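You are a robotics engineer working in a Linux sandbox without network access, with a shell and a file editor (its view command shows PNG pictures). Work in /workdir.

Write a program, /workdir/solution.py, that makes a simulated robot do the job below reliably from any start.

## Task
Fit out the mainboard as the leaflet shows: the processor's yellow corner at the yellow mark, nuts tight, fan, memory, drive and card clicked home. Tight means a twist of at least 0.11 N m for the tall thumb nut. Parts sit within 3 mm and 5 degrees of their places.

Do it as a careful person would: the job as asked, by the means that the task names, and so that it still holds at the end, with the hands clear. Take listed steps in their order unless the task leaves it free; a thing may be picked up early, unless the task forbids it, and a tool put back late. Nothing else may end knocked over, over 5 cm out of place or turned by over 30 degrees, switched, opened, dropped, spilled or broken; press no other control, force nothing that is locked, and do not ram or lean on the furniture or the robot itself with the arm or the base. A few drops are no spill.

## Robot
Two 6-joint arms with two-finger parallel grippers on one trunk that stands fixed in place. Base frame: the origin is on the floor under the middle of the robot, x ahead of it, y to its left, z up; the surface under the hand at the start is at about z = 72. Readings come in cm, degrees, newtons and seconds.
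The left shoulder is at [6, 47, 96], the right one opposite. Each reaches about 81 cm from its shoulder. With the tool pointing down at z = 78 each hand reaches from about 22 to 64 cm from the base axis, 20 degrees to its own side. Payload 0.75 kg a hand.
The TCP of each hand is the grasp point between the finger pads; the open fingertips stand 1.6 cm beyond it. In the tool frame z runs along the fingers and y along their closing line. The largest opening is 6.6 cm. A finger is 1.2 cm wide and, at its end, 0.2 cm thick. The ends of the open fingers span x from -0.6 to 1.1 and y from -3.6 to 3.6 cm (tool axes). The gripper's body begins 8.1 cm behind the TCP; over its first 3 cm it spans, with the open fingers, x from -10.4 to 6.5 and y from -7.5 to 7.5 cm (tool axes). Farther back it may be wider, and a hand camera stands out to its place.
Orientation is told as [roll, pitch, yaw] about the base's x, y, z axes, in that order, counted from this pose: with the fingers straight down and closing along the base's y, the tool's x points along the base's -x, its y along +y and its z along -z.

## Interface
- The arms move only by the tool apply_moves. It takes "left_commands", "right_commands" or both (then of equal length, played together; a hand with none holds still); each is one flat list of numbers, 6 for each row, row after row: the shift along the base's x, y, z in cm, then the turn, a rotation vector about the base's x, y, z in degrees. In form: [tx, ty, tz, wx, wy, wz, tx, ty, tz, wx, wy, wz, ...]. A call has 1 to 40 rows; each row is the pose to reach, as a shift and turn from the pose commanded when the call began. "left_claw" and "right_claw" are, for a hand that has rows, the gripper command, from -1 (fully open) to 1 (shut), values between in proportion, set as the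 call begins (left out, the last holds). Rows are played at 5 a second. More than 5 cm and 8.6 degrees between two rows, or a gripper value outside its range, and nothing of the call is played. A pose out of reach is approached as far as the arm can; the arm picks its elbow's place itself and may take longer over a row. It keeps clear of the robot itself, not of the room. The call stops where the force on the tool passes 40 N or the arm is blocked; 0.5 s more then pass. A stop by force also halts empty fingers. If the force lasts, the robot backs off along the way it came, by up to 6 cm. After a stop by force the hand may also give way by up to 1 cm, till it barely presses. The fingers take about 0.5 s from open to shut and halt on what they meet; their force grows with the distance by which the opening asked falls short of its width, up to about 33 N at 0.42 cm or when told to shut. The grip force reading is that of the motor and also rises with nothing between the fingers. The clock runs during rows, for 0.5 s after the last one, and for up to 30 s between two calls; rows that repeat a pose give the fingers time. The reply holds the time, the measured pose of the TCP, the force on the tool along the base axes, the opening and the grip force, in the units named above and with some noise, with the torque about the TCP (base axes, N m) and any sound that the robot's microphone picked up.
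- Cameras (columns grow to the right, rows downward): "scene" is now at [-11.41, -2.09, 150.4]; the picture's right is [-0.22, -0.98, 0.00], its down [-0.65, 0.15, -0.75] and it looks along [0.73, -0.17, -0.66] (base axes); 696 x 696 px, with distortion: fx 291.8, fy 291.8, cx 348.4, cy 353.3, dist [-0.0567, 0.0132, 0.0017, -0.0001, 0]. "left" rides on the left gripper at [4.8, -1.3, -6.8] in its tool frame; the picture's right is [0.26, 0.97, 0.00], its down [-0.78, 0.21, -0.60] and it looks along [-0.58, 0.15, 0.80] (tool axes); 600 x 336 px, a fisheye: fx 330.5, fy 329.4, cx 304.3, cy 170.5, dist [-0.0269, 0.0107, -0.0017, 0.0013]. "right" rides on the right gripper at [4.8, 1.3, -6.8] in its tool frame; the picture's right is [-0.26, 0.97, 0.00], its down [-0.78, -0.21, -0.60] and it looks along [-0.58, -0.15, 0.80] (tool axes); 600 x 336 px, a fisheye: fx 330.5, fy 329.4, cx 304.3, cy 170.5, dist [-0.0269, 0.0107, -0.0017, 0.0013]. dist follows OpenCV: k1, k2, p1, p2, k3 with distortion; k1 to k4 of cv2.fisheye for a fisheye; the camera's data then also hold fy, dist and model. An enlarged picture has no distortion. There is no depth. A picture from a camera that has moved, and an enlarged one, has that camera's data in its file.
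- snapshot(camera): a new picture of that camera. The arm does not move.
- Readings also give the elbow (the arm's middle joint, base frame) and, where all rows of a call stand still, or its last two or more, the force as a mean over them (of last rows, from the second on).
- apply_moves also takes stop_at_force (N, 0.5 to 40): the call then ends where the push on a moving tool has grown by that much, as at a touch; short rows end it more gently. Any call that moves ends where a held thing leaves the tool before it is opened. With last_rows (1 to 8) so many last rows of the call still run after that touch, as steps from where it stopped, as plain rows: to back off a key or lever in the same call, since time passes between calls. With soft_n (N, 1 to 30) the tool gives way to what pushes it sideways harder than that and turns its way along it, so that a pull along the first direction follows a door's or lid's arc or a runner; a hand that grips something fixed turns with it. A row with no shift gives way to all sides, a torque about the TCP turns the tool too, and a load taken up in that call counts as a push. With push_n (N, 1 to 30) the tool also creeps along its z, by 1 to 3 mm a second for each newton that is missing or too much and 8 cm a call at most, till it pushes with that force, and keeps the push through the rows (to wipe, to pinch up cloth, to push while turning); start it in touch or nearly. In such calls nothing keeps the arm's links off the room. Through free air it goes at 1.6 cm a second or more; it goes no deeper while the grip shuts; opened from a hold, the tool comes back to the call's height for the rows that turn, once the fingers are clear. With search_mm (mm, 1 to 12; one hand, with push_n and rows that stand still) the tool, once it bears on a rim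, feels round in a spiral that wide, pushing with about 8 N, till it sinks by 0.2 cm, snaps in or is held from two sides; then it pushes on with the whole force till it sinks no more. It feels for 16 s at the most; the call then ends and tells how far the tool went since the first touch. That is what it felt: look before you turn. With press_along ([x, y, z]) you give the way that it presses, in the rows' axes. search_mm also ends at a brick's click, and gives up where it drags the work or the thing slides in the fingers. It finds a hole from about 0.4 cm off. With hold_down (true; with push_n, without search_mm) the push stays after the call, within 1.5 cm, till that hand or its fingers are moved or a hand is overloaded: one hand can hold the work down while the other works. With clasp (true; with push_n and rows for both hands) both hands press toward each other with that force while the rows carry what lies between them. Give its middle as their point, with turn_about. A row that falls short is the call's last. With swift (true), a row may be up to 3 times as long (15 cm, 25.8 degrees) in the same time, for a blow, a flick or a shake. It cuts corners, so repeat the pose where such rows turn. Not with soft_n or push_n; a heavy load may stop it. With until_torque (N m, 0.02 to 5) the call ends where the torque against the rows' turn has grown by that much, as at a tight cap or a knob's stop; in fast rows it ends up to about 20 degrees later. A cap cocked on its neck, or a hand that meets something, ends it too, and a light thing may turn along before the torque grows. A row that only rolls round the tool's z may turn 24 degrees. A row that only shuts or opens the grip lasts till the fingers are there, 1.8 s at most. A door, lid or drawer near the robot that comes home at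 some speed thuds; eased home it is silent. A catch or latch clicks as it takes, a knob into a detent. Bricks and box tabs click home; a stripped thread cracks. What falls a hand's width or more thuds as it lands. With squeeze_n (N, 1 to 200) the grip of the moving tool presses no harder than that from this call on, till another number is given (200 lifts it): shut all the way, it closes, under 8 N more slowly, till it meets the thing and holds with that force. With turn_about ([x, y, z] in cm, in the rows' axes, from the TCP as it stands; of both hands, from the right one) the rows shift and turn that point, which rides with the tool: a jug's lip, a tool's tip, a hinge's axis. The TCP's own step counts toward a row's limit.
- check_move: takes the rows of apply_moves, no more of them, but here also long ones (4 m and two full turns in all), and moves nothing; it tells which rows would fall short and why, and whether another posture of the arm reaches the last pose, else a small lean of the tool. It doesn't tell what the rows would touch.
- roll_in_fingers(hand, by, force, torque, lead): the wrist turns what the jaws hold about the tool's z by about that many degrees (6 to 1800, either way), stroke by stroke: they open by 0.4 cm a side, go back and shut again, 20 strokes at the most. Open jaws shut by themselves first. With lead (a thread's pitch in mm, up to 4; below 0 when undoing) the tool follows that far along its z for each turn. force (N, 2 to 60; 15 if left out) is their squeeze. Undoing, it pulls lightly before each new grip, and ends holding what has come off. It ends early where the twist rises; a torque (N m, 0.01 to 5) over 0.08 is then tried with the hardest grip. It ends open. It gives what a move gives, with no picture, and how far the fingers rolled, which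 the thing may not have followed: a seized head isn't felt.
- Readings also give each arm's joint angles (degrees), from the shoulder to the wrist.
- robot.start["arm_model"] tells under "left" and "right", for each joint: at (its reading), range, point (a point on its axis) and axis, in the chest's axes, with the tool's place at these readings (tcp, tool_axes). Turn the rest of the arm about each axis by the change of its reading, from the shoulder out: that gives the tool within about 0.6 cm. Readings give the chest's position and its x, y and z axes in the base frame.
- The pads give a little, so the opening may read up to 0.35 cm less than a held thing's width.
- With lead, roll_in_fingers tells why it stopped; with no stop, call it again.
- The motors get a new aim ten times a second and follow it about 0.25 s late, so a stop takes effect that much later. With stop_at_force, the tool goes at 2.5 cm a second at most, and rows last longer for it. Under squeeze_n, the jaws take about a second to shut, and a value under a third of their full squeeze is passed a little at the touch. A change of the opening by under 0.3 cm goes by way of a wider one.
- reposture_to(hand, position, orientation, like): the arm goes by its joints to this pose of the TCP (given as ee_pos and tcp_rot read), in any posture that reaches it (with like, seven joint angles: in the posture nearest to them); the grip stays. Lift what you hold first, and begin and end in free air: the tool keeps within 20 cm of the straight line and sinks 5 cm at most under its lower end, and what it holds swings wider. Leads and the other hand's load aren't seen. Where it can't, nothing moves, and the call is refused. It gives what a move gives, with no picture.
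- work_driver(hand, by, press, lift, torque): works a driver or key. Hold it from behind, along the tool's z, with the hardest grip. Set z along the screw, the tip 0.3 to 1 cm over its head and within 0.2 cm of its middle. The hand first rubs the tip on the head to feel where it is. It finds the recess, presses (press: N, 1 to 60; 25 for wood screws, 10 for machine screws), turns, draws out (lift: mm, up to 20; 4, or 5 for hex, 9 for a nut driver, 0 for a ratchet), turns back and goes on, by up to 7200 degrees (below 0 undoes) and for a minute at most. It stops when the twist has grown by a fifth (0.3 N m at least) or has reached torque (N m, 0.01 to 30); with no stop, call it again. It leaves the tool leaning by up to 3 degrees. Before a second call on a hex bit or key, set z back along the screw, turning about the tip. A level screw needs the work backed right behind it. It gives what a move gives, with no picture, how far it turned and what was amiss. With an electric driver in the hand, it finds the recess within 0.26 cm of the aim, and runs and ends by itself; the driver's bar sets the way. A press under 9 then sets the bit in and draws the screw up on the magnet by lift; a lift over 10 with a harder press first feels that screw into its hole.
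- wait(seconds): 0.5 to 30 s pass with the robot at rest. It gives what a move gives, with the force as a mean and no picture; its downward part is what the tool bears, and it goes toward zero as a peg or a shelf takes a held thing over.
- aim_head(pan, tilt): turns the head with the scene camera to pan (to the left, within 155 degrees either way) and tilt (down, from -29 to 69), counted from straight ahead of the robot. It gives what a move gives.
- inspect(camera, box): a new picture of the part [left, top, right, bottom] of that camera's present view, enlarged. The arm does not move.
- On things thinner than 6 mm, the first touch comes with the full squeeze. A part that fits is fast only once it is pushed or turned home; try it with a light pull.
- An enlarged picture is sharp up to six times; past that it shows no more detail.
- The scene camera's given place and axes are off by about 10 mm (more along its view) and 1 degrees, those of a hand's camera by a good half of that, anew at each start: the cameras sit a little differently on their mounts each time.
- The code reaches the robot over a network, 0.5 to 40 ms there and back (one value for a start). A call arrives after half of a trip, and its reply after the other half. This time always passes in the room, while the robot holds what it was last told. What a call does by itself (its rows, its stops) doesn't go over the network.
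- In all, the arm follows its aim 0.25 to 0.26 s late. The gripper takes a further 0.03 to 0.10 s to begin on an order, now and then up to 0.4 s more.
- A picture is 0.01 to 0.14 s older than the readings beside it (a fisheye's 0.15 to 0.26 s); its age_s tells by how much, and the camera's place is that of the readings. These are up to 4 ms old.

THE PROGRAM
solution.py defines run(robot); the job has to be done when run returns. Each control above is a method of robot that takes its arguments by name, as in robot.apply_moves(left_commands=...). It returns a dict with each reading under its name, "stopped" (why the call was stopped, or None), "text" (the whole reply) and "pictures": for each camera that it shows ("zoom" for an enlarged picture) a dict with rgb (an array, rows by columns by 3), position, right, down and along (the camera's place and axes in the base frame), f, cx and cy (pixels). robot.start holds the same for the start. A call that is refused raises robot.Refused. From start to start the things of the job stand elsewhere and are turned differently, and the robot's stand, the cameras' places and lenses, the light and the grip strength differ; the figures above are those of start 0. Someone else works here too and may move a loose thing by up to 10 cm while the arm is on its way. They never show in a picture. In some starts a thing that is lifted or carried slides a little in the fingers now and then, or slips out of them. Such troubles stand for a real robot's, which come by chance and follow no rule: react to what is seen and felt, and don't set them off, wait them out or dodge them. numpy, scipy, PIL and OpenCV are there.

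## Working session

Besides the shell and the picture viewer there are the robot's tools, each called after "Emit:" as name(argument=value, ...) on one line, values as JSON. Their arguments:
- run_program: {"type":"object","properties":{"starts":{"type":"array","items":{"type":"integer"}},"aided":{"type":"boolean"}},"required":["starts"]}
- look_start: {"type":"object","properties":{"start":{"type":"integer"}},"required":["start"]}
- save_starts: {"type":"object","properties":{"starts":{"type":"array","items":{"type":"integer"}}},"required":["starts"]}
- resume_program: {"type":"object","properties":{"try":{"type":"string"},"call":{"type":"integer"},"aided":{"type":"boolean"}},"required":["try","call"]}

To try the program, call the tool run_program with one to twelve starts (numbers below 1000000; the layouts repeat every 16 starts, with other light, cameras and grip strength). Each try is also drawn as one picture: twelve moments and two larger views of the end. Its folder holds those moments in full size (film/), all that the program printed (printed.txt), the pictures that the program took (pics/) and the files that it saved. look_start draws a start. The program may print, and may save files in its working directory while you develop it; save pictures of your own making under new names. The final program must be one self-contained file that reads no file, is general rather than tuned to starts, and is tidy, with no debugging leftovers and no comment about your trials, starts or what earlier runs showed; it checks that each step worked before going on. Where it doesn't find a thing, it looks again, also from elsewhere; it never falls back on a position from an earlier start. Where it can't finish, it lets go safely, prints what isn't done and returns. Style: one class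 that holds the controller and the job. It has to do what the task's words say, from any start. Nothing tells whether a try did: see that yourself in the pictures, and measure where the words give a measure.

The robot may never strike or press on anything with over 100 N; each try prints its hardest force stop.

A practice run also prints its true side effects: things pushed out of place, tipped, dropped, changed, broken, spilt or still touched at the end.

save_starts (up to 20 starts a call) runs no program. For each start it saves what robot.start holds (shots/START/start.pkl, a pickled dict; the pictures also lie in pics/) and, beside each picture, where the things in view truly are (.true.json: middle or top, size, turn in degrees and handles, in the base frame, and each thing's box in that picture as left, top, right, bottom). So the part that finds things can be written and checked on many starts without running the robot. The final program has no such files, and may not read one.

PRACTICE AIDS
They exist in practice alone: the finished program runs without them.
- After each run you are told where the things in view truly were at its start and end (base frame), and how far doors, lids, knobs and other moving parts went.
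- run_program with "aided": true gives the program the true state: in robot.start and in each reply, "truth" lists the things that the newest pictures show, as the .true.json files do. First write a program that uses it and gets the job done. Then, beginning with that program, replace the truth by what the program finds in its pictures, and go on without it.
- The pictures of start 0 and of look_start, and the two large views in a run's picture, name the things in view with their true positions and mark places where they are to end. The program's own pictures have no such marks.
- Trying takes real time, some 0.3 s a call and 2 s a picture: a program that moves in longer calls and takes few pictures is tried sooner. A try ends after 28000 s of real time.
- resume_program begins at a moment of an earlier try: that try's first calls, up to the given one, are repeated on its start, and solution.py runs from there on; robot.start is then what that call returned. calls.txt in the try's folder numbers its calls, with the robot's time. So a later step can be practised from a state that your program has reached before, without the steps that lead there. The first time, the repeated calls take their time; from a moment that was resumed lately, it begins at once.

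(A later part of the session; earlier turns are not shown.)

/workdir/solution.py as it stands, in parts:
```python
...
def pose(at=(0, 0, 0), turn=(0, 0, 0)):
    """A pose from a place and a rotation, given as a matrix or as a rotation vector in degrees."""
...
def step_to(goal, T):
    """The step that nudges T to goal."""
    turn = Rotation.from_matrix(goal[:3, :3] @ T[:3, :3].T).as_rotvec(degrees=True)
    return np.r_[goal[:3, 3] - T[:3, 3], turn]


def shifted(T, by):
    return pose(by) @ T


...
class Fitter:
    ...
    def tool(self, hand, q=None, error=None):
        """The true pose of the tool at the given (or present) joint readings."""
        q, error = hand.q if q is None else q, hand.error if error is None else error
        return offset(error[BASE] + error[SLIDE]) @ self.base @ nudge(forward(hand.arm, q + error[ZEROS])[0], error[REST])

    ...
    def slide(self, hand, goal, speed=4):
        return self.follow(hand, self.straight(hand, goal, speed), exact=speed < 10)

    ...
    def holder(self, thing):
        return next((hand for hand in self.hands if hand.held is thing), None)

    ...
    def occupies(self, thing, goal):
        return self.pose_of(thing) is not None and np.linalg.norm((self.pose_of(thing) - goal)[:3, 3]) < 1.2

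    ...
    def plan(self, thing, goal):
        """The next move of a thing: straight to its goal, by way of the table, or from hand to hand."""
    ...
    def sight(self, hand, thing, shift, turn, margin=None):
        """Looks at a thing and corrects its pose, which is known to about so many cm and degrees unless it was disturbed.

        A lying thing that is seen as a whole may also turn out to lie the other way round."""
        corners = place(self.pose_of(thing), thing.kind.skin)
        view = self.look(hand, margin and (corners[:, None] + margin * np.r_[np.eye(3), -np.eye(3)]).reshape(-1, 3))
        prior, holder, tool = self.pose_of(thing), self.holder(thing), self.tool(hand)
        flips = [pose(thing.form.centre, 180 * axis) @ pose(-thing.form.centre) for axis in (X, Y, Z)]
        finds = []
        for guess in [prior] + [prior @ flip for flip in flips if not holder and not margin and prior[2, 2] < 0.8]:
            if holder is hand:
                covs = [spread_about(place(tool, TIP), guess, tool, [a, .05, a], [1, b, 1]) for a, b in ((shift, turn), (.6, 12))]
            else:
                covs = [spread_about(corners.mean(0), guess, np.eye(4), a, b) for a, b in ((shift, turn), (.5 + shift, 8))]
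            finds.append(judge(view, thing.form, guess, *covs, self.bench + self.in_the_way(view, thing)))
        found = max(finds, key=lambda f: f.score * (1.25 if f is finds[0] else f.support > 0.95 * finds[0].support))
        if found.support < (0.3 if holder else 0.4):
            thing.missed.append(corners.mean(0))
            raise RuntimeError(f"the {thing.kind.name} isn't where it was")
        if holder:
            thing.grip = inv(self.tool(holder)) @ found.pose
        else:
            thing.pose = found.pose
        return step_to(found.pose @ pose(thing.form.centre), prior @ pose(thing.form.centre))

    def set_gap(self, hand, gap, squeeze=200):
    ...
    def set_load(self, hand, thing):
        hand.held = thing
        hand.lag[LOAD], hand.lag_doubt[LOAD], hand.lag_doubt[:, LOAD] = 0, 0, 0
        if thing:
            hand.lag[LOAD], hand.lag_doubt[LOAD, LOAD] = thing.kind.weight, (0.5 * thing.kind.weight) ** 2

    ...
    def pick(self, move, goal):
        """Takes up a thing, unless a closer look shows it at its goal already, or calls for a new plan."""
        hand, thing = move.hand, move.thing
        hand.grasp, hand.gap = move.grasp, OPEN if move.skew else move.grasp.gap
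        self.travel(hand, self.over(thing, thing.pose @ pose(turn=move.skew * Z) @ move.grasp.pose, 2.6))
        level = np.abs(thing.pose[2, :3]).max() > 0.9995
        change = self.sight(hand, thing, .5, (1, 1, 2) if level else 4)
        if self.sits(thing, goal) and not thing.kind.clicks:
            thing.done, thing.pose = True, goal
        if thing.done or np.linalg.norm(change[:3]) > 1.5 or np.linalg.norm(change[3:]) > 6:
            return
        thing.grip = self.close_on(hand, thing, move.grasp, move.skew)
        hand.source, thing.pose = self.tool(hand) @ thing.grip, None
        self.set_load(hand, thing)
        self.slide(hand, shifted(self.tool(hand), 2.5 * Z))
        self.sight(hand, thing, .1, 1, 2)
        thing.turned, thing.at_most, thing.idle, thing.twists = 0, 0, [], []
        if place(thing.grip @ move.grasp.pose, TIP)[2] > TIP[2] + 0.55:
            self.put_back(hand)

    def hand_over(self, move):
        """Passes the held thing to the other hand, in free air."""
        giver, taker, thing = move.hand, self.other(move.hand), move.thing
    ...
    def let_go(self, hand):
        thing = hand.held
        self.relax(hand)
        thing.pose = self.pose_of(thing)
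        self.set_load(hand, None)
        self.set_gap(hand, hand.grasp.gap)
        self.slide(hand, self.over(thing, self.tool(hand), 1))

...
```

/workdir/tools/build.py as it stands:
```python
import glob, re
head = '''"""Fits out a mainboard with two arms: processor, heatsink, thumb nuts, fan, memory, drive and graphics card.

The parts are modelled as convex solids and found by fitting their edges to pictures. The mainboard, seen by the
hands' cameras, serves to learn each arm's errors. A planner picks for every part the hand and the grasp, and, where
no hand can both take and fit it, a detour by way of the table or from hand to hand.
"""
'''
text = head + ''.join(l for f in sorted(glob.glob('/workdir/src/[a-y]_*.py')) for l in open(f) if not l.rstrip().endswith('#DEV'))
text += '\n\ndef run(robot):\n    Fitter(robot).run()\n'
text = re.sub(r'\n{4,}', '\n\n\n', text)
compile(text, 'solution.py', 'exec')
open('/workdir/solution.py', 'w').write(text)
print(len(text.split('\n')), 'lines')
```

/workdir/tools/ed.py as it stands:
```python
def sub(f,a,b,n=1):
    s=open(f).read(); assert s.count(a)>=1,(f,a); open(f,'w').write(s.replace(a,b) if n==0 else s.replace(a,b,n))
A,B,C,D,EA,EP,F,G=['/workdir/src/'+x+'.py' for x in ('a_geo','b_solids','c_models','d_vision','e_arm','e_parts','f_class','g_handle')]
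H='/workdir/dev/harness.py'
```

```bash
cd /workdir; sed -n 248,412p src/g_handle.py; grep -n "caught" src/*.py
```

```text
        rows = self.lead_rows(hand, path, True)[0][:-3]
        rows += [rows[-1] + lead * (k + 1) / count for k in range(count)]
        self.press(hand, rows + rows[-1:] * 2)
        self.say('down', force, step_to(to, self.pose_of(hand.held)), self.reply[hand.side + '_force'])  #DEV

    def feel_in(self, hand, force):
        """Feels round for the place right under the held thing, and pushes it in."""
        down = inv(offset(hand.error[BASE]) @ self.base)[:3, :3] @ -Z
        self.press(hand, [hand.row] * 3, push_n=force, search_mm=4, press_along=down.tolist())

    def press(self, hand, rows, **options):
        """Plays rows in touch with the mainboard."""
        self.command([(hand, rows)], **options)
        self.doubt_board(0.2 if options else 0.03)
        if not self.grips(hand):
            raise RuntimeError('the fingers lost their hold')

    def relax(self, hand):
        """Eases off till the arm is only just about to sink."""
        self.command([(hand, np.linspace(hand.row, self.aim_for(hand, hand.q, self.sinking(hand)), 4)[1:])])

    def line_up(self, hand, to, height):
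        """Brings the held thing right above a pose; most exactly where it has to enter a place of some height."""
        thing = hand.held
        self.travel(hand, shifted(to, (height + 2) * Z) @ inv(thing.grip))
        self.sight(hand, thing, .08, 1, 3)
        self.come_down(hand, shifted(to, (height + 0.9) * Z) @ inv(thing.grip), thing.grip[:3, 3], (.4, .4, .6))
        self.sight(hand, thing, .06, .7, 2)
        if height:
            self.come_down(hand, shifted(to, (height + 0.25) * Z) @ inv(thing.grip), thing.grip[:3, 3], (.1, .1, .3))
        self.say('settled', step_to(shifted(to, (height + .25) * Z), self.pose_of(thing)))  #DEV

    def let_go(self, hand):
        thing = hand.held
        self.relax(hand)
        thing.pose = self.pose_of(thing)
        self.set_load(hand, None)
        self.set_gap(hand, hand.grasp.gap)
        self.slide(hand, self.over(thing, self.tool(hand), 1))

    def sits(self, thing, goal):
        """Whether a thing is seen to be in its place; or, while it is held, so nearly that it will drop in."""
        kind, held = thing.kind, self.holder(thing) is not None
        off = min((step_to(self.pose_of(thing) @ turn, goal) for turn in kind.turns), key=lambda step: abs(step[5]))
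        if np.hypot(*off[:2]) < 2: self.say('sits', off)  #DEV
        above = max(0.85 * kind.entry, 0.38) if held else 0.55 * kind.entry
        return (np.hypot(*off[:2]) < min(0.55 * kind.entry + 0.03 * held, 0.3) and off[2] < above
                and np.hypot(*off[3:5]) < (6 if kind.screws or held else 3.5) and (abs(off[5]) < 3 or kind.screws))

    def click_home(self, hand, goal):
        """Presses the held thing down ever harder till it is heard to snap in.

        It feels for its place if it stays high, and is rocked on its foot if it is down and still doesn't snap in."""
        thing = hand.held
        for force in (8, 15, 22):
            feel = force == 15 and not thing.caught and self.pose_of(thing)[2, 3] > goal[2, 3] + 0.15
            if feel:
                self.feel_in(hand, 10)
            if feel or not thing.caught:
                here = self.pose_of(thing)
                self.bear_down(hand, shifted(here, min(goal[2, 3] - here[2, 3], 0) * Z), force)
        here, (across, along, _) = self.pose_of(thing), approach(self.tool(hand)).T
        for axis in (across, -across, along, -along) if self.sits(thing, goal) else ():
            if not thing.caught:
                self.bear_down(hand, nudge(here, np.r_[0, 0, 0, 3 * axis]), 15)
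        return thing.caught

    def lay_in(self, hand, goal):
        """Sees whether the held thing is in its place; one that has far to go in feels for the place if it isn't."""
        thing = hand.held
        for feel in (thing.kind.entry > 1, False):
            self.relax(hand)
            self.sight(hand, thing, .08, 1, 3)
            if self.sits(thing, goal) or not feel:
                return self.sits(thing, goal)
            self.feel_in(hand, 6)

    def put(self, hand, move):
        """Sets the held thing down as planned, if its grip allows; after tries that failed, a little to one side or another.

        One that came from the other hand and keeps failing to snap in is left loose in its place, to be taken anew."""
        thing, kind = move.thing, move.thing.kind
        aim = shifted(move.to, place(pose(turn=137 * thing.tries * Z), 0.04 * min(thing.tries, 3) * X))
        if self.joints(hand, aim @ inv(thing.grip))[1] < 1:
            return self.put_back(hand)
        thing.tries += move.last
        self.line_up(hand, aim, kind.entry * move.last)
        checkpoint(self, 'lined')  #DEV
        self.bear_down(hand, aim, 1)
        if move.last and not (self.click_home(hand, move.to) if kind.clicks else self.lay_in(hand, move.to)):
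            if not (kind.clicks and hand.source is None and thing.tries % 2 == 0 and self.sits(thing, move.to)):
                raise RuntimeError(f"the {kind.name} doesn't go home")
        self.let_go(hand)
        if not thing.caught:
            self.sight(hand, thing, .15, 1.5 + 3 * kind.clicks, 2)
        if move.last and (thing.caught if kind.clicks else self.sits(thing, move.to)):
            thing.done, thing.pose = True, move.to

    def put_back(self, hand):
        """Returns the held thing to where it came from; one that came from the other hand, to the handiest free spot."""
        thing = hand.held
        if hand.source is None:
            spots = np.concatenate([self.free_spots(thing, turn, 360, 2.2) for turn in (0 * Z, *thing.kind.lying)])
            costs = self.reach_cost(hand, spots @ inv(thing.grip)) + 100 * (spots[:, 2, 2] > 0.9) * (not thing.kind.stands)
            if np.isinf(costs.min()):
                raise RuntimeError(f'there is no room to set the {thing.kind.name} down')
            hand.source = spots[costs.argmin()]
        self.travel(hand, shifted(hand.source, 2.5 * Z) @ inv(thing.grip))
        self.bear_down(hand, hand.source, 1)
        self.let_go(hand)

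    # ------------------------------------------------------------ screwing

    def stance(self, thing, span):
        """How best to pinch a nut and roll by the span either way, clear of the heatsink and nearly flat on the nut."""
        rolls = np.array([pose(turn=angle * Z) for angle in np.linspace(-span, span, 3 + span // 16)])
        angles = np.array([(way, lean, roll) for lean in range(0, 39, 3) for way in range(0, 360 if lean else 1, 15)
                           for roll in range(0, 360, 12)])
        poses, lean = np.tile(np.eye(4), (len(angles), 1, 1)), angles[:, 1]
        poses[:, :3, :3] = Rotation.from_euler('ZYZ', angles, degrees=True).as_matrix() @ DOWN
        tilt = np.arcsin(np.abs(poses[:, 2] @ rolls[:, :, 1].T).max(1)) / DEG
        poses[:, :3, 3] = thing.pose[:3, 3] + np.outer(3.42 - tilt / 200, Z)
        costs = np.array([2 * self.reach_cost(hand, poses) + 0.7 * (hand is not self.move.hand) for hand in self.hands])
        costs[np.abs([self.joints(hand, poses)[0][:, 5] for hand in self.hands]) + span >= 172] = np.inf
        costs += (lean / 15) ** 2 + np.where(tilt < 20, (tilt / 15) ** 2, np.inf) + 150 / span
        for h, k in zip(*np.unravel_index(np.argsort(costs, None)[:np.isfinite(costs).sum()], costs.shape)):
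            sweep = [place(T, gripper_points(NUT_GAP) - PINCH) for T in poses[k] @ rolls]
            if self.clearance(np.concatenate(sweep), thing) > 0.45:
                self.say('stance', span, self.hands[h].side, angles[k], round(costs[h, k], 1), self.joints(self.hands[h], poses[k])[0].round())  #DEV
                return Record(cost=costs[h, k], hand=self.hands[h], pose=poses[k] @ pose(-PINCH), span=span, lean=lean[k])
        return Record(cost=np.inf)

    def swivel(self, hand, centre, angle, level):
        """Rolls the last joint to an angle, while the wrist keeps the fingers round the upright through a point.

        If asked, the arm joins in slowly, and keeps the fingers at the point's height and their closing line level."""
        free, held = ([0, 2, 3, 4], 4) if level else ([3, 4], 2)
        q, path = hand.q.copy(), []
        for q[5] in np.linspace(q[5], angle, int(abs(angle - q[5]) / (10 if level else 24)) + 2):
            for _ in range(2):
                T, steps = self.tool(hand, q), jacobian(hand.arm, q)
                slopes = np.r_[(lever(T[:3, :3] @ PINCH) @ steps)[:3], [0.03 * np.cross(T[:3, 1], Z) @ steps[3:]]][:held, free]
                miss = np.r_[centre - place(T, PINCH), -0.03 * T[2, 1] / DEG][:held]
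                q[free] += slopes.T @ np.linalg.solve(slopes @ slopes.T + 2e-4 * np.eye(held), miss)
            path.append(q.copy())
        moving = np.isin(np.arange(6), [*free, 5])
        rows = [np.where(moving, row, hand.row) for row in self.lead_rows(hand, path, False)[0]]
        if self.command([(hand, rows[:1] * 2 * (hand.gap > 0) + rows[hand.gap == 0:-3])], swift=True):
            raise RuntimeError('the hand was stopped')

    def keep_centre(self, stance, axes):
        """Brings the fingers back round a nut if they have strayed from it along the given axes."""
        hand = stance.hand
        astray = stance.centre - place(self.tool(hand), PINCH)
        if np.linalg.norm(astray * axes) > 0.35:
            self.set_gap(hand, NUT_GAP)
            self.come_down(hand, shifted(self.tool(hand), astray), PINCH, (.2, .2, .25))

    def feel_centre(self, stance):
        """Takes a nut's centre to be between where it was seen and where the fingers that are shut on it have gone."""
        tool = self.tool(stance.hand)
        if not 1.25 < self.reply[stance.hand.side + '_finger_gap'] < 2.15:
            raise RuntimeError('the fingers slid off the nut')
        across = unit(tool[:3, 1] * [1, 1, 0])
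        felt = across * ((place(tool, PINCH) - stance.centre) @ across)
src/f_class.py:30:                              grip=None, done=False, caught=False, missed=[], tries=0,
src/f_class.py:103:            self.hear(caught=sound == 'snap')
src/f_class.py:105:    def hear(self, caught):
src/f_class.py:108:        suspects = [thing for thing in self.things if thing.kind.clicks and thing.caught != caught
src/f_class.py:113:            thing.caught, thing.done = caught, thing.done and caught
src/f_class.py:114:            self.say('HEARD', thing.kind.name, caught)  #DEV
src/g_handle.py:303:            feel = force == 15 and not thing.caught and self.pose_of(thing)[2, 3] > goal[2, 3] + 0.15
src/g_handle.py:306:            if feel or not thing.caught:
src/g_handle.py:311:            if not thing.caught:
src/g_handle.py:313:        return thing.caught
src/g_handle.py:341:        if not thing.caught:
src/g_handle.py:343:        if move.last and (thing.caught if kind.clicks else self.sits(thing, move.to)):
```

```bash
cd /workdir; sed -n 1,135p src/f_class.py; sed -n 218,247p src/g_handle.py
```

```text
# ---------------------------------------------------------------- the controller and the job

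# What keeps the joints from their aims: their sag and their dead bands (degrees), the arm's weight and a load (N).
LAG = np.r_[0, -.7, np.zeros(4), .14, 1.2, .3, .08, .16, .11, 4, 0]
LAG_DOUBT = np.r_[.03, .5, .3, .3, .3, .05, .04, .15, .07, .04, .05, .04, 2, 0]
LAG_DRIFT = np.r_[.04, .35, .2, .2, .2, .05, .02, .12, .04, .02, .02, .02, 0, 0]
LAG_NOISE = np.array([.07, .2, .12, .12, .12, .15])
LOAD = 13
STIFFNESS = np.array([3.2, 4.5, 4.5, 1, 1, .3])
ROLL_FRICTION = .03
DETOUR = 4
# What is unknown of each arm: its base's pose, its joints' zeros, its camera's mount, a rest that varies with posture,
# and how the mainboard has slid since it was last seen.
BASE, ZEROS, MOUNT_ERROR, REST, SLIDE = (slice(k, k + 6) for k in range(0, 30, 6))
ERRORS = np.r_[1.2, 1.2, 1.2, .2, .2, 1.2, 1.5, 1, 1, 3, 2, 3, .4, .4, .8, .6, .6, .6, .07, .07, .07, .2, .2, .2, [.001] * 6]


class Fitter:
    """Fits out the mainboard. It works in the mainboard's frame, and learns each arm's errors from its pictures."""

    def __init__(self, robot):
        self.robot, self.reply = robot, robot.start
        self.scene, self.base, self.kit_pose, self.move, self.leeway = None, np.eye(4), np.eye(4), None, 0
        self.board, self.kit, self.room = shape(mainboard()), shape(kit_board()), shape(surroundings(), 50)
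        self.bulk = shape([box(9.55, 11.45, (0, BOARD_TOP), GREEN)], 50)
        self.kinds = parts()
        self.things = [Record(kind=kind, form=kind.form, pose=None if k or kind.stands else kind.home, near=kind.home[:3, 3],
                              grip=None, done=False, caught=False, missed=[], tries=0,
                              tight=False, turned=0, at_most=0, idle=[], twists=[])
                       for kind in self.kinds for k in range(len(kind.places))]
        chest = pose(self.reply['chest position'], np.transpose(self.reply['chest axes']))
        self.left, self.right = self.hands = [self.new_hand(side, chest) for side in ('left', 'right')]

    def new_hand(self, side, chest):
        arm, camera = arm_of(self.reply['arm_model'][side], chest), view_of(self.reply['pictures'][side])
        tool = self.read_tool(side)
        return Record(side=side, arm=arm, camera=camera, mount=inv(tool) @ camera.pose, aim=tool,
                      q=inverse(arm, tool)[0], row=None, lag=LAG.copy(), lag_doubt=np.diag(LAG_DOUBT ** 2),
                      gap=OPEN, grasp=None, held=None, source=None, error=0 * ERRORS, doubt=np.diag(ERRORS ** 2),
                      seen_at=np.zeros(6), shunned=[])

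    @property
    def bench(self):
        return [(self.board, np.eye(4)), (self.kit, self.kit_pose)]

    # ------------------------------------------------------------ where the hands are

    def read_tool(self, side):
        turn = Rotation.from_euler('xyz', self.reply[side + '_tcp_rot'], degrees=True).as_matrix()
        return pose(self.reply[side + '_ee_pos'], turn @ DOWN)

    def tool(self, hand, q=None, error=None):
        """The true pose of the tool at the given (or present) joint readings."""
        q, error = hand.q if q is None else q, hand.error if error is None else error
        return offset(error[BASE] + error[SLIDE]) @ self.base @ nudge(forward(hand.arm, q + error[ZEROS])[0], error[REST])

    def joints(self, hand, T):
        """The joint readings at which the tool truly is at T, and the room that the arm has there."""
        flange = nudge(inv(offset(hand.error[BASE]) @ self.base) @ T, -hand.error[REST])
        return inverse(hand.arm, flange, hand.error[ZEROS])

    def eye(self, hand, error=None):
        """The pose of the hand's camera in the tool's frame."""
        return hand.mount @ offset((hand.error if error is None else error)[MOUNT_ERROR])

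    # ------------------------------------------------------------ moving

    def spaced(self, hand, path, scale):
        """Rows of joint aims, with more put in where a step would be too long."""
        rows = []
        for start, end in zip([hand.row, *path], path):
            step = step_to(forward(hand.arm, end)[0], forward(hand.arm, start)[0]) / scale
            rows.extend(np.linspace(start, end, int(max(np.linalg.norm(step[:3]) / 4.7, np.linalg.norm(step[3:]) / 8.3)) + 2)[1:])
        return rows

    def command(self, paths, **options):
        """Plays rows of joint aims for one hand or both; tells why they were stopped, if they were."""
        paths = [(hand, self.spaced(hand, path, 3 if 'swift' in options else 1)) for hand, path in paths]
        length = max(len(path) for _, path in paths)
        for first in range(0, length, 40):
            for hand, path in paths:
                aims = [forward(hand.arm, path[min(k, len(path) - 1)])[0] for k in range(first, min(first + 40, length))]
                options[hand.side + '_commands'] = np.ravel([step_to(T, hand.aim) for T in aims]).tolist()
                options[hand.side + '_claw'] = 1 - 2 * hand.gap / OPEN
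                hand.aim, hand.row = aims[-1], path[-1]
            self.take_in(self.robot.apply_moves(**options))
            stopped = self.reply['stopped'] or 'out of reach' in self.reply['text'] and 'out of reach'
            if stopped or 'push_n' in options:
                for hand, _ in paths:
                    self.take_over(hand, self.sinking(hand) if 'push_n' in options else 0)
            if stopped:
                return stopped

    def take_in(self, reply):
        self.reply = reply
        for hand in self.hands:
            q = np.array(reply[hand.side + '_joint angles'])[JOINTS]
            rest = reply[hand.side + '_ee_pos'] - forward(hand.arm, q)[0][:3, 3]
            hand.q = q + np.linalg.pinv(jacobian(hand.arm, q)[:3], 0.15) @ rest
        for sound in re.findall('snap|pop', reply['text'].partition('heard:')[2]):
            self.hear(caught=sound == 'snap')

    def hear(self, caught):
        """Notes that the part in its place next to a hand has clicked home, or has come undone."""
        tips = np.array([place(self.tool(hand), TIP) for hand in self.hands])
        suspects = [thing for thing in self.things if thing.kind.clicks and thing.caught != caught
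                    and any(self.occupies(thing, goal) for goal in thing.kind.places)]
        if suspects:
            skins = [place(self.pose_of(thing), thing.kind.skin) for thing in suspects]
            thing = suspects[np.argmin([np.linalg.norm(points[:, None] - tips, axis=2).min() for points in skins])]
            thing.caught, thing.done = caught, thing.done and caught
            self.say('HEARD', thing.kind.name, caught)  #DEV

    def take_over(self, hand, heading=0):
        """Sets the commanded pose anew, to the one at which the arm rests where it is."""
        hand.row = self.aim_for(hand, hand.q, heading)
        before = hand.q  #DEV
        hand.aim = forward(hand.arm, hand.row)[0]
        turn = Rotation.from_matrix(hand.aim[:3, :3] @ DOWN).as_euler('xyz', degrees=True)
        self.take_in(self.robot.reposture_to(hand=hand.side, position=hand.aim[:3, 3].tolist(), orientation=turn.tolist(),
                                             like=self.reply[hand.side + '_joint angles']))
        self.say('took over', hand.q - before)  #DEV

    def lag_terms(self, hand, q, heading):
        """How each cause of lag adds to the lead that the joints need at q, going the way of heading."""
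        lift = jacobian(hand.arm, q)[2] / (100 * DEG * STIFFNESS)
        return np.c_[np.eye(6), np.diag(heading * np.ones(6)), lift, lift]

    def aim_for(self, hand, q, heading=0):
        return q + self.lag_terms(hand, q, heading) @ hand.lag

    def headings(self, hand, path):
        """Which way each joint turns at each row of a path; less than 1 where it hardly moves."""
        thing.turned, thing.at_most, thing.idle, thing.twists = 0, 0, [], []
        if place(thing.grip @ move.grasp.pose, TIP)[2] > TIP[2] + 0.55:
            self.say('SHALLOW', place(thing.grip @ move.grasp.pose, TIP) - TIP)  #DEV
            self.put_back(hand)

    def hand_over(self, move):
        """Passes the held thing to the other hand, in free air."""
        giver, taker, thing = move.hand, self.other(move.hand), move.thing
        meeting, grasp = move.passes[0]
        taker.grasp, taker.gap = grasp, grasp.gap
        self.travel(giver, meeting @ inv(thing.grip))
        self.sight(giver, thing, .1, 1)
        self.travel(taker, self.pose_of(thing) @ grasp.pose @ pose(-8 * Z))
        self.sight(taker, thing, .6, 3)
        self.slide(taker, self.over(thing, self.pose_of(thing) @ grasp.pose, 2.5), 8)
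        self.sight(taker, thing, .25, 2)
        thing.grip, taker.source = self.close_on(taker, thing, grasp), None
        move.hand, move.passes = taker, move.passes[1:]
        self.set_load(giver, None)
        self.set_load(taker, thing)
        self.set_gap(giver, giver.grasp.gap)
        self.slide(giver, self.tool(giver) @ pose(-8 * Z), 6)
        self.park(giver)
        self.sight(taker, thing, .15, 2)

    def bear_down(self, hand, to, force):
        """Lowers the held thing toward a pose and presses it down with about that force."""
        path, count = self.straight(hand, to @ inv(hand.held.grip), 2), int(force / 5) + 1
        tip = forward(hand.arm, path[-1])[0][:3, :3] @ TIP
        lead = (lever(tip) @ jacobian(hand.arm, path[-1]))[2] * -force / (100 * DEG * STIFFNESS)
```

```bash
cd /workdir; ls runs | tail -12; grep -n -i "HEARD\|MISHAP\|PLAN\|gap \|sits" runs/055_*106*/printed.txt | cut -c1-200 | tail -50
```

```text
053_start3
053_start44
053_start52
053_start60
054_start101
054_start103
054_start106
054_start109
055_start103
055_start106
055_start43
055_start57
```

```bash
cd /workdir; cut -c1-170 runs/055_start106/printed.txt | grep -v "^$" | tail -90; grep -n "def occupies" -A8 src/*.py; grep -n "def pose_of" -A6 src/*.py
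```

```text
Not fitted: processor, heatsink, nut, nut, nut, nut, fan, drive, card
src/f_class.py:377:    def occupies(self, thing, goal):
src/f_class.py-378-        return self.pose_of(thing) is not None and np.linalg.norm((self.pose_of(thing) - goal)[:3, 3]) < 1.2
src/f_class.py-379-
src/f_class.py-380-    def in_the_way(self, view, but=None):
src/f_class.py-381-        """The shapes that may hide something in a view."""
src/f_class.py-382-        found = [(thing.form, self.pose_of(thing)) for thing in self.things if thing is not but]
src/f_class.py-383-        found += [(shape(gripper(self.opening(hand)), 9), self.tool(hand)) for hand in self.hands
src/f_class.py-384-                  if hand.held and view.pose is not hand.camera.pose]
src/f_class.py-385-        found = [(form, T) for form, T in found
src/f_class.py:373:    def pose_of(self, thing):
src/f_class.py-374-        holder = self.holder(thing)
src/f_class.py-375-        return thing.pose if holder is None else self.tool(holder) @ thing.grip
src/f_class.py-376-
src/f_class.py-377-    def occupies(self, thing, goal):
src/f_class.py-378-        return self.pose_of(thing) is not None and np.linalg.norm((self.pose_of(thing) - goal)[:3, 3]) < 1.2
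src/f_class.py-379-
```

```bash
cd /workdir; ls runs/055_start106/; for f in runs/055_start106/*.txt runs/055_start106/*.log; do echo $f; wc -l $f; done; grep -n -A40 "leeway 0\.[0-9]" runs/055_start106/log.txt 2>/dev/null| cut -c1-170 | head -90
```

```text
calls.txt
film
film.png
log.pkl
log.txt
ov_0023.jpg
ov_0025.jpg
ov_0029.jpg
ov_0031.jpg
ov_0033.jpg
ov_0044.jpg
ov_0046.jpg
ov_0048.jpg
ov_0054.jpg
ov_0056.jpg
ov_0058.jpg
ov_0073.jpg
ov_0075.jpg
ov_0079.jpg
ov_0081.jpg
ov_0083.jpg
pics
printed.txt
solution.py
state_20.pkl
state_34.pkl
state_62.pkl
state_70.pkl
state_88.pkl
view_0023.pkl
view_0025.pkl
view_0029.pkl
view_0031.pkl
view_0033.pkl
view_0044.pkl
view_0046.pkl
view_0048.pkl
view_0054.pkl
view_0056.pkl
view_0058.pkl
view_0073.pkl
view_0075.pkl
view_0079.pkl
view_0081.pkl
view_0083.pkl
runs/055_start106/calls.txt
101 runs/055_start106/calls.txt
runs/055_start106/log.txt
140 runs/055_start106/log.txt
runs/055_start106/printed.txt
1 runs/055_start106/printed.txt
runs/055_start106/*.logwc: 'runs/055_start106/*.log': No such file or directory
```

```bash
cd /workdir; cut -c1-170 runs/055_start106/log.txt | tail -75
```

```text
[40 94s] apply_moves ['heard: pop']
[40 94s] HEARD stick False
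[41 97s]     follow 1 4 miss [-0.1  -0.01 -0.45] dq [ 0.09  0.43  0.08 -0.07 -0.21  0.1 ] [ 0.7 -1.  -1.   1.   1.  -1. ] lag [-1.09 -0.1   0.16  0.05  1.16  0.5   4.02]
[43 97s] LET GO [([51.5, -38.5, 74.0], 32.0)] [([34.9, -26.5, 75.0], 180.0), ([46.9, -9.7, 77.2], -90.0)]
[44 97s] learn 0.75 [-0.1  -0.08  0.02  0.14  0.24 -0.05]
[44 97s] sight stick True [(0.72, 0.1), (0.69, 0.1)] [-0.04 -0.24  0.03 -6.6   0.55  0.08]
[44 97s] PLAN stick leeway 0 right 1.2 pitch 5 0 skew 0.0 True []
[45 100s]     follow 0 2 miss [-0.22  0.01  0.08] dq [ 0.16 -0.45  0.69  0.02 -0.25 -0.01] [ 1.  1. -1. -1.  1.  1.] lag [-1.   -0.2   0.16  0.09  1.19  0.52  4.13]
[46 100s] learn 0.82 [ 0.1   0.11 -0.03 -0.11 -0.14  0.01]
[46 100s] sight stick True [(0.65, 0.18), (0.75, 0.19)] [-0.02 -0.08 -0.   -0.72  0.2  -0.3 ]
[46 100s] sits [-0.02 -0.16  0.03 -6.81  0.28 -0.17]
[47 103s]     follow 1 3 miss [-0.08  0.06 -0.04] dq [ 0.05  0.08 -0.08  0.14  0.08 -0.09] [-0.6  1.  -1.  -1.  -1.   1. ] lag [-1.03 -0.17  0.1   0.06  1.18  0.51  4.15]
[48 103s] learn 0.82 [-0.05 -0.02  0.05  0.08  0.06  0.05]
[48 103s] sight stick True [(0.82, 0.18), (0.82, 0.17)] [ 0.02  0.18 -0.02  2.5  -0.19  0.11]
[49 106s]     follow 1 3 miss [-0.09 -0.06 -0.23] dq [ 0.08 -0.05  0.59 -0.18 -0.56  0.17] [-1. -1.  1.  1. -1. -1.] lag [-1.02 -0.3   0.14  0.17  1.17  0.47  4.14]
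[50 108s]     follow 1 2 miss [-0.02  0.   -0.12] dq [ 0.02 -0.02  0.27 -0.03 -0.37  0.25] [-0.4 -1.  -1.   1.   1.  -1. ] lag [-1.01 -0.41  0.15  0.32  1.17  0.49  4.12]
[51 110s]     follow 1 1 miss [-0.06  0.03  0.05] dq [ 0.06 -0.08  0.06  0.02  0.03  0.17] [-0.6  1.   1.  -0.2 -1.  -1. ] lag [-0.99 -0.42  0.15  0.31  1.18  0.48  4.12]
[51 110s] at grasp [ 0.06 -0.04 -0.05 -0.02  0.    0.12]
[52 111s] apply_moves ['heard: snap']
[52 111s] HEARD stick True
[52 111s] gap 0.57 32.8
[53 113s] apply_moves ['heard: pop']
[53 113s]     follow 1 4 miss [ 0.08  0.05 -0.18] dq [-0.01  0.23 -0.07 -0.04 -0.31  0.09] [ 0. -1. -1.  1.  1. -1.] lag [-1.06 -0.4   0.17  0.4   1.22  0.47  4.11]
[54 113s] learn 0.81 [ 0.03 -0.   -0.04 -0.13 -0.08 -0.05]
[54 113s] sight stick True [(0.73, 0.08), (0.73, 0.08)] [ 0.06 -0.   -0.02  0.23 -0.29 -0.05]
[55 116s]     follow 0 1 miss [-0.03  0.09 -0.05] dq [ 0.05  0.09 -0.09  0.11 -0.03 -0.22] [-1. -1.  1.  1. -1. -1.] lag [-1.08 -0.4   0.15  0.41  1.22  0.47  4.05]
[56 116s] learn 0.82 [-0.03 -0.05  0.04 -0.13  0.11  0.03]
[56 116s] sight stick True [(0.73, 0.08), (0.73, 0.08)] [ 0.   -0.02  0.   -0.32 -0.02 -0.01]
[57 119s]     follow 1 2 miss [-0.07 -0.09 -0.28] dq [ 0.02  0.27  0.04 -0.13  0.04  0.04] [-1.   1.   1.   1.  -1.   0.6] lag [-1.16 -0.4   0.2   0.4   1.18  0.47  4.21]
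[58 119s] learn 0.8 [ 0.04 -0.02 -0.05  0.   -0.07 -0.03]
[58 119s] sight stick True [(0.71, 0.08), (0.72, 0.08)] [ 0.    0.02 -0.    0.4  -0.03 -0.08]
[59 121s]     follow 1 1 miss [0.12 0.12 0.29] dq [-0.05 -0.17 -0.27  0.14  0.11 -0.17] [ 0.7  1.  -1.  -1.  -1.   1. ] lag [-1.12 -0.32  0.15  0.36  1.2   0.44  4.18]
[60 123s]     follow 1 1 miss [-0.05 -0.17  0.07] dq [-0.06 -0.16  0.14 -0.06  0.32 -0.07] [ 0.5  1.   1.  -1.  -1.   1. ] lag [-1.06 -0.35  0.17  0.29  1.21  0.43  4.34]
[61 125s]     follow 1 1 miss [ 0.08 -0.03  0.1 ] dq [-0.08 -0.05 -0.12  0.    0.12 -0.01] [ 0.6 -1.  -1.   0.9  1.   0.1] lag [-1.04 -0.32  0.17  0.26  1.2   0.42  4.39]
[62 127s]     follow 1 2 miss [-0.02 -0.07  0.1 ] dq [-0.05 -0.14  0.05  0.04  0.21  0.03] [ 0.7  1.   1.  -0.3 -1.   0.7] lag [-1.01 -0.32  0.17  0.21  1.21  0.42  4.44]
[62 127s] settled [ 0.03  0.08 -0.1   0.06 -0.11  0.11]
[62 127s] checkpoint lined
[63 129s] down 1 [-0.08 -0.06 -0.11 -0.13  0.15  0.05] [3.0, 4.3, 6.5]
[63 129s] sits [ 0.05  0.09  0.11  0.13 -0.15 -0.05]
[65 129s] TRUTH [([51.5, -38.5, 74.0], 32.0)] [([34.9, -26.5, 75.0], 180.0), ([46.9, -9.8, 77.3], -90.0)]
[66 130s] apply_moves ['heard: snap']
[68 133s]     follow 1 3 miss [0.19 0.17 0.09] dq [-0.01  0.19 -0.54  0.   -0.01  0.11] [ 0.1 -1.  -1.   1.   1.  -1. ] lag [-1.06 -0.2   0.17  0.22  1.23  0.38  4.39]
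[70 133s] LET GO [([51.5, -38.5, 74.0], 32.0)] [([34.9, -26.5, 75.0], 180.0), ([46.9, -9.8, 77.2], -90.0)]
[70 133s] checkpoint stick
[70 133s] PLAN stick leeway 0 right 1.3 pitch -5 0 skew 0.0 True []
[72 144s]     follow 0 42 miss [-0.02 -0.13  0.14] dq [-0.21 -0.34  0.2   0.12  0.08 -0.18] [-1.  1.  1. -1. -1.  1.] lag [-0.82 -0.35  0.08  0.15  1.26  0.38  4.37]
[73 144s] sight stick False [(0.82, 0.21), (0.8, 0.2)] [-0.17  0.24 -0.01  0.41 -2.23  0.19]
[74 146s]     follow 1 3 miss [0.13 0.07 0.01] dq [-0.08  0.15 -0.31  0.09  0.11 -0.32] [ 1.  1.  1. -1. -1.  1.] lag [-0.92 -0.12  0.01  0.07  1.25  0.39  4.44]
[75 146s] sight stick False [(0.82, 0.3), (0.82, 0.3)] [ 0.06 -0.01 -0.1  -0.36  0.76 -0.12]
[76 149s]     follow 1 3 miss [-0.11 -0.05  0.09] dq [ 0.13 -0.21  0.14 -0.18  0.22  0.21] [-1.  1. -1. -1. -1.  1.] lag [-0.82 -0.19  0.1  -0.04  1.26  0.42  4.38]
[76 149s] at grasp [ 0.11  0.04 -0.09  0.19 -0.02 -0.04]
[77 150s] gap 0.57 32.6
[78 152s]     follow 1 4 miss [0.14 0.12 0.33] dq [ 0.05 -0.58  0.07 -0.1  -0.16  0.02] [ 0. -1. -1.  1.  1. -1.] lag [-0.54 -0.22  0.14  0.03  1.03  0.44  4.44]
[79 152s] sight stick False [(0.77, 0.27), (0.77, 0.27)] [ 0.03 -0.02  0.04 -0.1  -0.36 -0.11]
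[80 158s]     follow 0 18 miss [-0.08 -0.22 -0.16] dq [-0.2   0.08  0.16  0.25  0.21 -0.27] [-1.  1.  1. -1. -1.  1.] lag [-0.57 -0.29  0.02 -0.08  1.02  0.43  4.61]
[81 158s] learn 0.85 [-0.03  0.02  0.12  0.62 -0.03 -0.06]
[81 158s] sight stick True [(0.8, 0.31), (0.79, 0.28)] [-0.01 -0.04  0.   -0.92  0.06 -0.01]
[82 161s]     follow 1 2 miss [0.15 0.12 0.14] dq [-0.01  0.02 -0.31 -0.   -0.04 -0.09] [-1.   0.2  1.   1.  -1.  -1. ] lag [-0.58 -0.1   0.02 -0.05  1.02  0.45  4.45]
[83 161s] sight stick False [(0.81, 0.25), (0.81, 0.25)] [ 0.01  0.02 -0.    0.38 -0.04 -0.08]
[84 164s]     follow 1 2 miss [-0.14 -0.1  -0.28] dq [ 0.    0.04  0.49  0.04 -0.38  0.  ] [ 1.   1.   0.8 -1.  -1.   1. ] lag [-0.62 -0.1  -0.    0.11  1.02  0.45  4.37]
[85 166s]     follow 1 2 miss [-0.06 -0.05 -0.53] dq [-0.    0.65 -0.14  0.01 -0.06 -0.03] [-0.  -1.  -1.  -0.1  1.  -0.7] lag [-0.91 -0.04 -0.    0.13  1.23  0.42  4.41]
[86 168s]     follow 1 1 miss [-0.1  -0.09 -0.1 ] dq [ 0.02 -0.04  0.27 -0.05 -0.03 -0.1 ] [ 0.1  0.   1.  -0.4 -1.   1. ] lag [-0.91 -0.12 -0.    0.14  1.23  0.38  4.42]
[87 170s]     follow 1 2 miss [-0.03  0.   -0.04] dq [-0.02  0.05 -0.03  0.11  0.05 -0.03] [-0.2 -1.  -1.   0.8  1.   0.3] lag [-0.92 -0.11 -0.    0.13  1.24  0.38  4.43]
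[88 172s]     follow 1 1 miss [-0.03 -0.02 -0.19] dq [-0.01  0.2   0.01  0.04 -0.09  0.  ] [ 0.2  1.   1.  -1.  -1.   1. ] lag [-0.98 -0.11 -0.02  0.15  1.2   0.37  4.44]
[88 172s] settled [ 0.04  0.02  0.19  0.06 -0.12  0.02]
[88 172s] checkpoint lined
[89 173s] apply_moves ['heard: snap']
[89 173s] HEARD stick True
[89 173s] down 1 [-0.04 -0.1  -0.   -0.32  0.23  0.03] [5.4, 6.4, 8.0]
[89 173s] sits [ 0.04  0.1   0.    0.32 -0.23 -0.03]
[91 173s] TRUTH [([51.5, -38.5, 74.0], 32.0)] [([46.9, -12.2, 77.2], -90.0), ([46.9, -9.8, 77.2], -90.0)]
[92 175s] down 1 [ 0.05  0.59 -0.03  0.63 -0.43  0.62] [-16.5, -19.3, 6.6]
[95 180s]     follow 1 3 miss [-0.11 -0.04  0.08] dq [ 0.1  -0.36  0.54 -0.12 -0.2   0.02] [ 1. -1. -1.  1.  1. -1.] lag [-0.9  -0.22  0.02  0.19  1.16  0.42  4.56]
[97 180s] LET GO [([51.5, -38.5, 74.0], 32.0)] [([46.9, -12.2, 77.2], -90.0), ([46.9, -9.8, 77.2], -90.0)]
[101 187s] wall 16:30:22
```

```bash
cd /workdir; export OMP_NUM_THREADS=1 OPENBLAS_NUM_THREADS=1
cp -r src src_bak_1640
cat > /tmp/fix.py <<'EOF'
exec(open('/workdir/tools/ed.py').read())
sub(F, """                    and any(self.occupies(thing, goal) for goal in thing.kind.places)]
        if suspects:""", """                    and (thing.caught and self.holder(thing) or any(self.occupies(thing, goal) for goal in thing.kind.places))]
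        if suspects:""")
sub(G, '''        """Takes up a thing, unless a closer look shows it at its goal already, or calls for a new plan."""''',
 '''        """Takes up a thing, unless a closer look shows it at its goal already or calls for a new plan.

        One that is loose in its place may snap in as the fingers shut, and then stays there."""''')
sub(G, """        self.set_load(hand, thing)
        self.slide(hand, shifted(self.tool(hand), 2.5 * Z))
        self.sight(hand, thing, .1, 1, 2)
        thing.turned, thing.at_most, thing.idle, thing.twists = 0, 0, [], []
""", """        self.set_load(hand, thing)
        if thing.caught and self.occupies(thing, goal):
            self.let_go(hand)
            thing.done, thing.pose = thing.caught, goal
            return
        self.slide(hand, shifted(self.tool(hand), 2.5 * Z))
        thing.caught, thing.turned, thing.at_most, thing.idle, thing.twists = False, 0, 0, [], []
        self.sight(hand, thing, .1, 1, 2)
""")
sub(G, """        if found.support < (0.3 if holder else 0.4):
""", """        change = step_to(found.pose @ pose(thing.form.centre), prior @ pose(thing.form.centre))
        if found.support < (0.3 if holder and np.linalg.norm(change[:3]) < 1 else 0.4):
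""")
sub(G, """            thing.pose = found.pose
        return step_to(found.pose @ pose(thing.form.centre), prior @ pose(thing.form.centre))
""", """            thing.pose = found.pose
        return change
""")
EOF
python /tmp/fix.py && python tools/build.py && python tools/lint.py; wc -l solution.py; diff tools/solution_1505.py solution.py; nproc
for r in runs/054_* runs/049_*; do echo $r $(tail -1 $r/calls.txt | cut -c1-80); done
```

```text
1920 lines
unused globals {'run'}
stored, never read {None}
methods unused {'__init__'}
self attrs unknown set()
read, never stored {'neighbors', 'reposture_to', 'apply_moves', 'aim_head', 'equations', 'snapshot', 'start', 'inspect', 'simplices'}
1919 solution.py
809c809
<         self.scene, self.base, self.kit_pose, self.move = None, np.eye(4), np.eye(4), None
---
>         self.scene, self.base, self.kit_pose, self.move, self.leeway = None, np.eye(4), np.eye(4), None, 0
893c893
<                     and any(self.occupies(thing, goal) for goal in thing.kind.places)]
---
>                     and (thing.caught and self.holder(thing) or any(self.occupies(thing, goal) for goal in thing.kind.places))]
1295,1296c1295,1296
<         """What it costs that the gripper is near other things at T; infinite where it would touch them."""
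<         clear = self.clearance(place(shifted(T, 0.4 * Z), gripper_points(gap)), but)
---
>         """What it costs that the gripper is near other things at T; infinite where it would touch them beyond its leeway."""
>         clear = self.clearance(place(shifted(T, 0.4 * Z), gripper_points(gap)), but) + self.leeway
1431c1431,1432
<         if found.support < (0.3 if holder else 0.4):
---
>         change = step_to(found.pose @ pose(thing.form.centre), prior @ pose(thing.form.centre))
>         if found.support < (0.3 if holder and np.linalg.norm(change[:3]) < 1 else 0.4):
1438c1439
<         return step_to(found.pose @ pose(thing.form.centre), prior @ pose(thing.form.centre))
---
>         return change
1478c1479,1481
<         """Takes up a thing, unless a closer look shows it at its goal already, or calls for a new plan."""
---
>         """Takes up a thing, unless a closer look shows it at its goal already or calls for a new plan.
> 
>         One that is loose in its place may snap in as the fingers shut, and then stays there."""
1490a1494,1497
>         if thing.caught and self.occupies(thing, goal):
>             self.let_go(hand)
>             thing.done, thing.pose = thing.caught, goal
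>             return
1491a1499
>         thing.caught, thing.turned, thing.at_most, thing.idle, thing.twists = False, 0, 0, [], []
1493d1500
<         thing.turned, thing.at_most, thing.idle, thing.twists = 0, 0, [], []
1569c1576,1578
<         """Presses the held thing down ever harder till it is heard to snap in; it feels for its place if it stays high."""
---
>         """Presses the held thing down ever harder till it is heard to snap in.
> 
>         It feels for its place if it stays high, and is rocked on its foot if it is down and still doesn't snap in."""
1577a1587,1590
>         here, (across, along, _) = self.pose_of(thing), approach(self.tool(hand)).T
>         for axis in (across, -across, along, -along) if self.sits(thing, goal) else ():
>             if not thing.caught:
>                 self.bear_down(hand, nudge(here, np.r_[0, 0, 0, 3 * axis]), 15)
1591c1604,1606
<         """Sets the held thing down as planned, if its grip allows; after tries that failed, a little to one side or another."""
---
>         """Sets the held thing down as planned, if its grip allows; after tries that failed, a little to one side or another.
> 
>         One that came from the other hand and keeps failing to snap in is left loose in its place, to be taken anew."""
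1600c1615,1616
<             raise RuntimeError(f"the {kind.name} doesn't go home")
---
>             if not (kind.clicks and hand.source is None and thing.tries % 2 == 0 and self.sits(thing, move.to)):
>                 raise RuntimeError(f"the {kind.name} doesn't go home")
1611,1613c1627,1631
<             turns = [0 * Z] * thing.kind.stands + [*thing.kind.lying]
<             spots = np.concatenate([self.free_spots(thing, turn, 360, 2.2) for turn in turns])
<             hand.source = spots[self.reach_cost(hand, spots @ inv(thing.grip)).argmin()]
---
>             spots = np.concatenate([self.free_spots(thing, turn, 360, 2.2) for turn in (0 * Z, *thing.kind.lying)])
>             costs = self.reach_cost(hand, spots @ inv(thing.grip)) + 100 * (spots[:, 2, 2] > 0.9) * (not thing.kind.stands)
>             if np.isinf(costs.min()):
>                 raise RuntimeError(f'there is no room to set the {thing.kind.name} down')
>             hand.source = spots[costs.argmin()]
1820c1838,1840
<         """Makes the next move that brings a part of this kind to its place."""
---
>         """Makes the next move that brings a part of this kind to its place.
> 
>         Where no grasp is free, the tapered fingers get leeway to ease in between the part and its neighbours."""
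1824c1844,1847
<             self.move = min((self.plan(thing, goal) for thing in loose), key=lambda move: move.cost)
---
>             for self.leeway in (0, 0.2, 0.4, 0.6, 0.9):
>                 self.move = min((self.plan(thing, goal) for thing in loose), key=lambda move: move.cost)
>                 if np.isfinite(self.move.cost):
>                     break
1835,1836c1858,1859
<         mishaps, self.move, self.left.shunned, self.right.shunned = 0, None, [], []
<         for _ in range(12):
---
>         mishaps, troubled, self.move, self.left.shunned, self.right.shunned = 0, False, None, [], []
>         for _ in range(40):
1838,1841c1861,1870
<                 self.advance(kind, goal)
<                 if self.move.thing.done and kind.screws:
<                     self.move.thing.pose = shifted(goal, -SCREW_TRAVEL * Z)
<                     self.screw_down(self.move.thing)
---
>                 if troubled:
>                     self.recover(mishaps % 3 > 0)
>                 else:
>                     self.advance(kind, goal)
>                     if self.move.thing.done and kind.screws:
>                         self.move.thing.pose = shifted(goal, -SCREW_TRAVEL * Z)
>                         self.screw_down(self.move.thing)
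>                 troubled = False
>                 if self.move and self.move.thing.done:
>                     return
1843c1872
<                 mishaps += 1
---
>                 mishaps, troubled = mishaps + 1, True
1845,1847d1873
<                 self.insist(self.recover, mishaps % 3 > 0)
<             if self.move and self.move.thing.done:
<                 return
1
runs/054_start101 1047 1822.7 s apply_moves
runs/054_start103 745 1419.2 s apply_moves
runs/054_start106 767 1390.2 s apply_moves
runs/054_start109 872 1513.4 s apply_moves
runs/049_start53 1188 1957.0 s apply_moves
runs/049_start57 686 1418.7 s apply_moves
runs/049_start61 1223 2065.5 s apply_moves
runs/049_start95 888 1683.2 s apply_moves
```

```bash
cd /workdir; cp solution.py tools/solution_1641.py; python -c "import solution; print(solution.run)"
```

```text
<function run at 0x7f685ec3e8e0>
```

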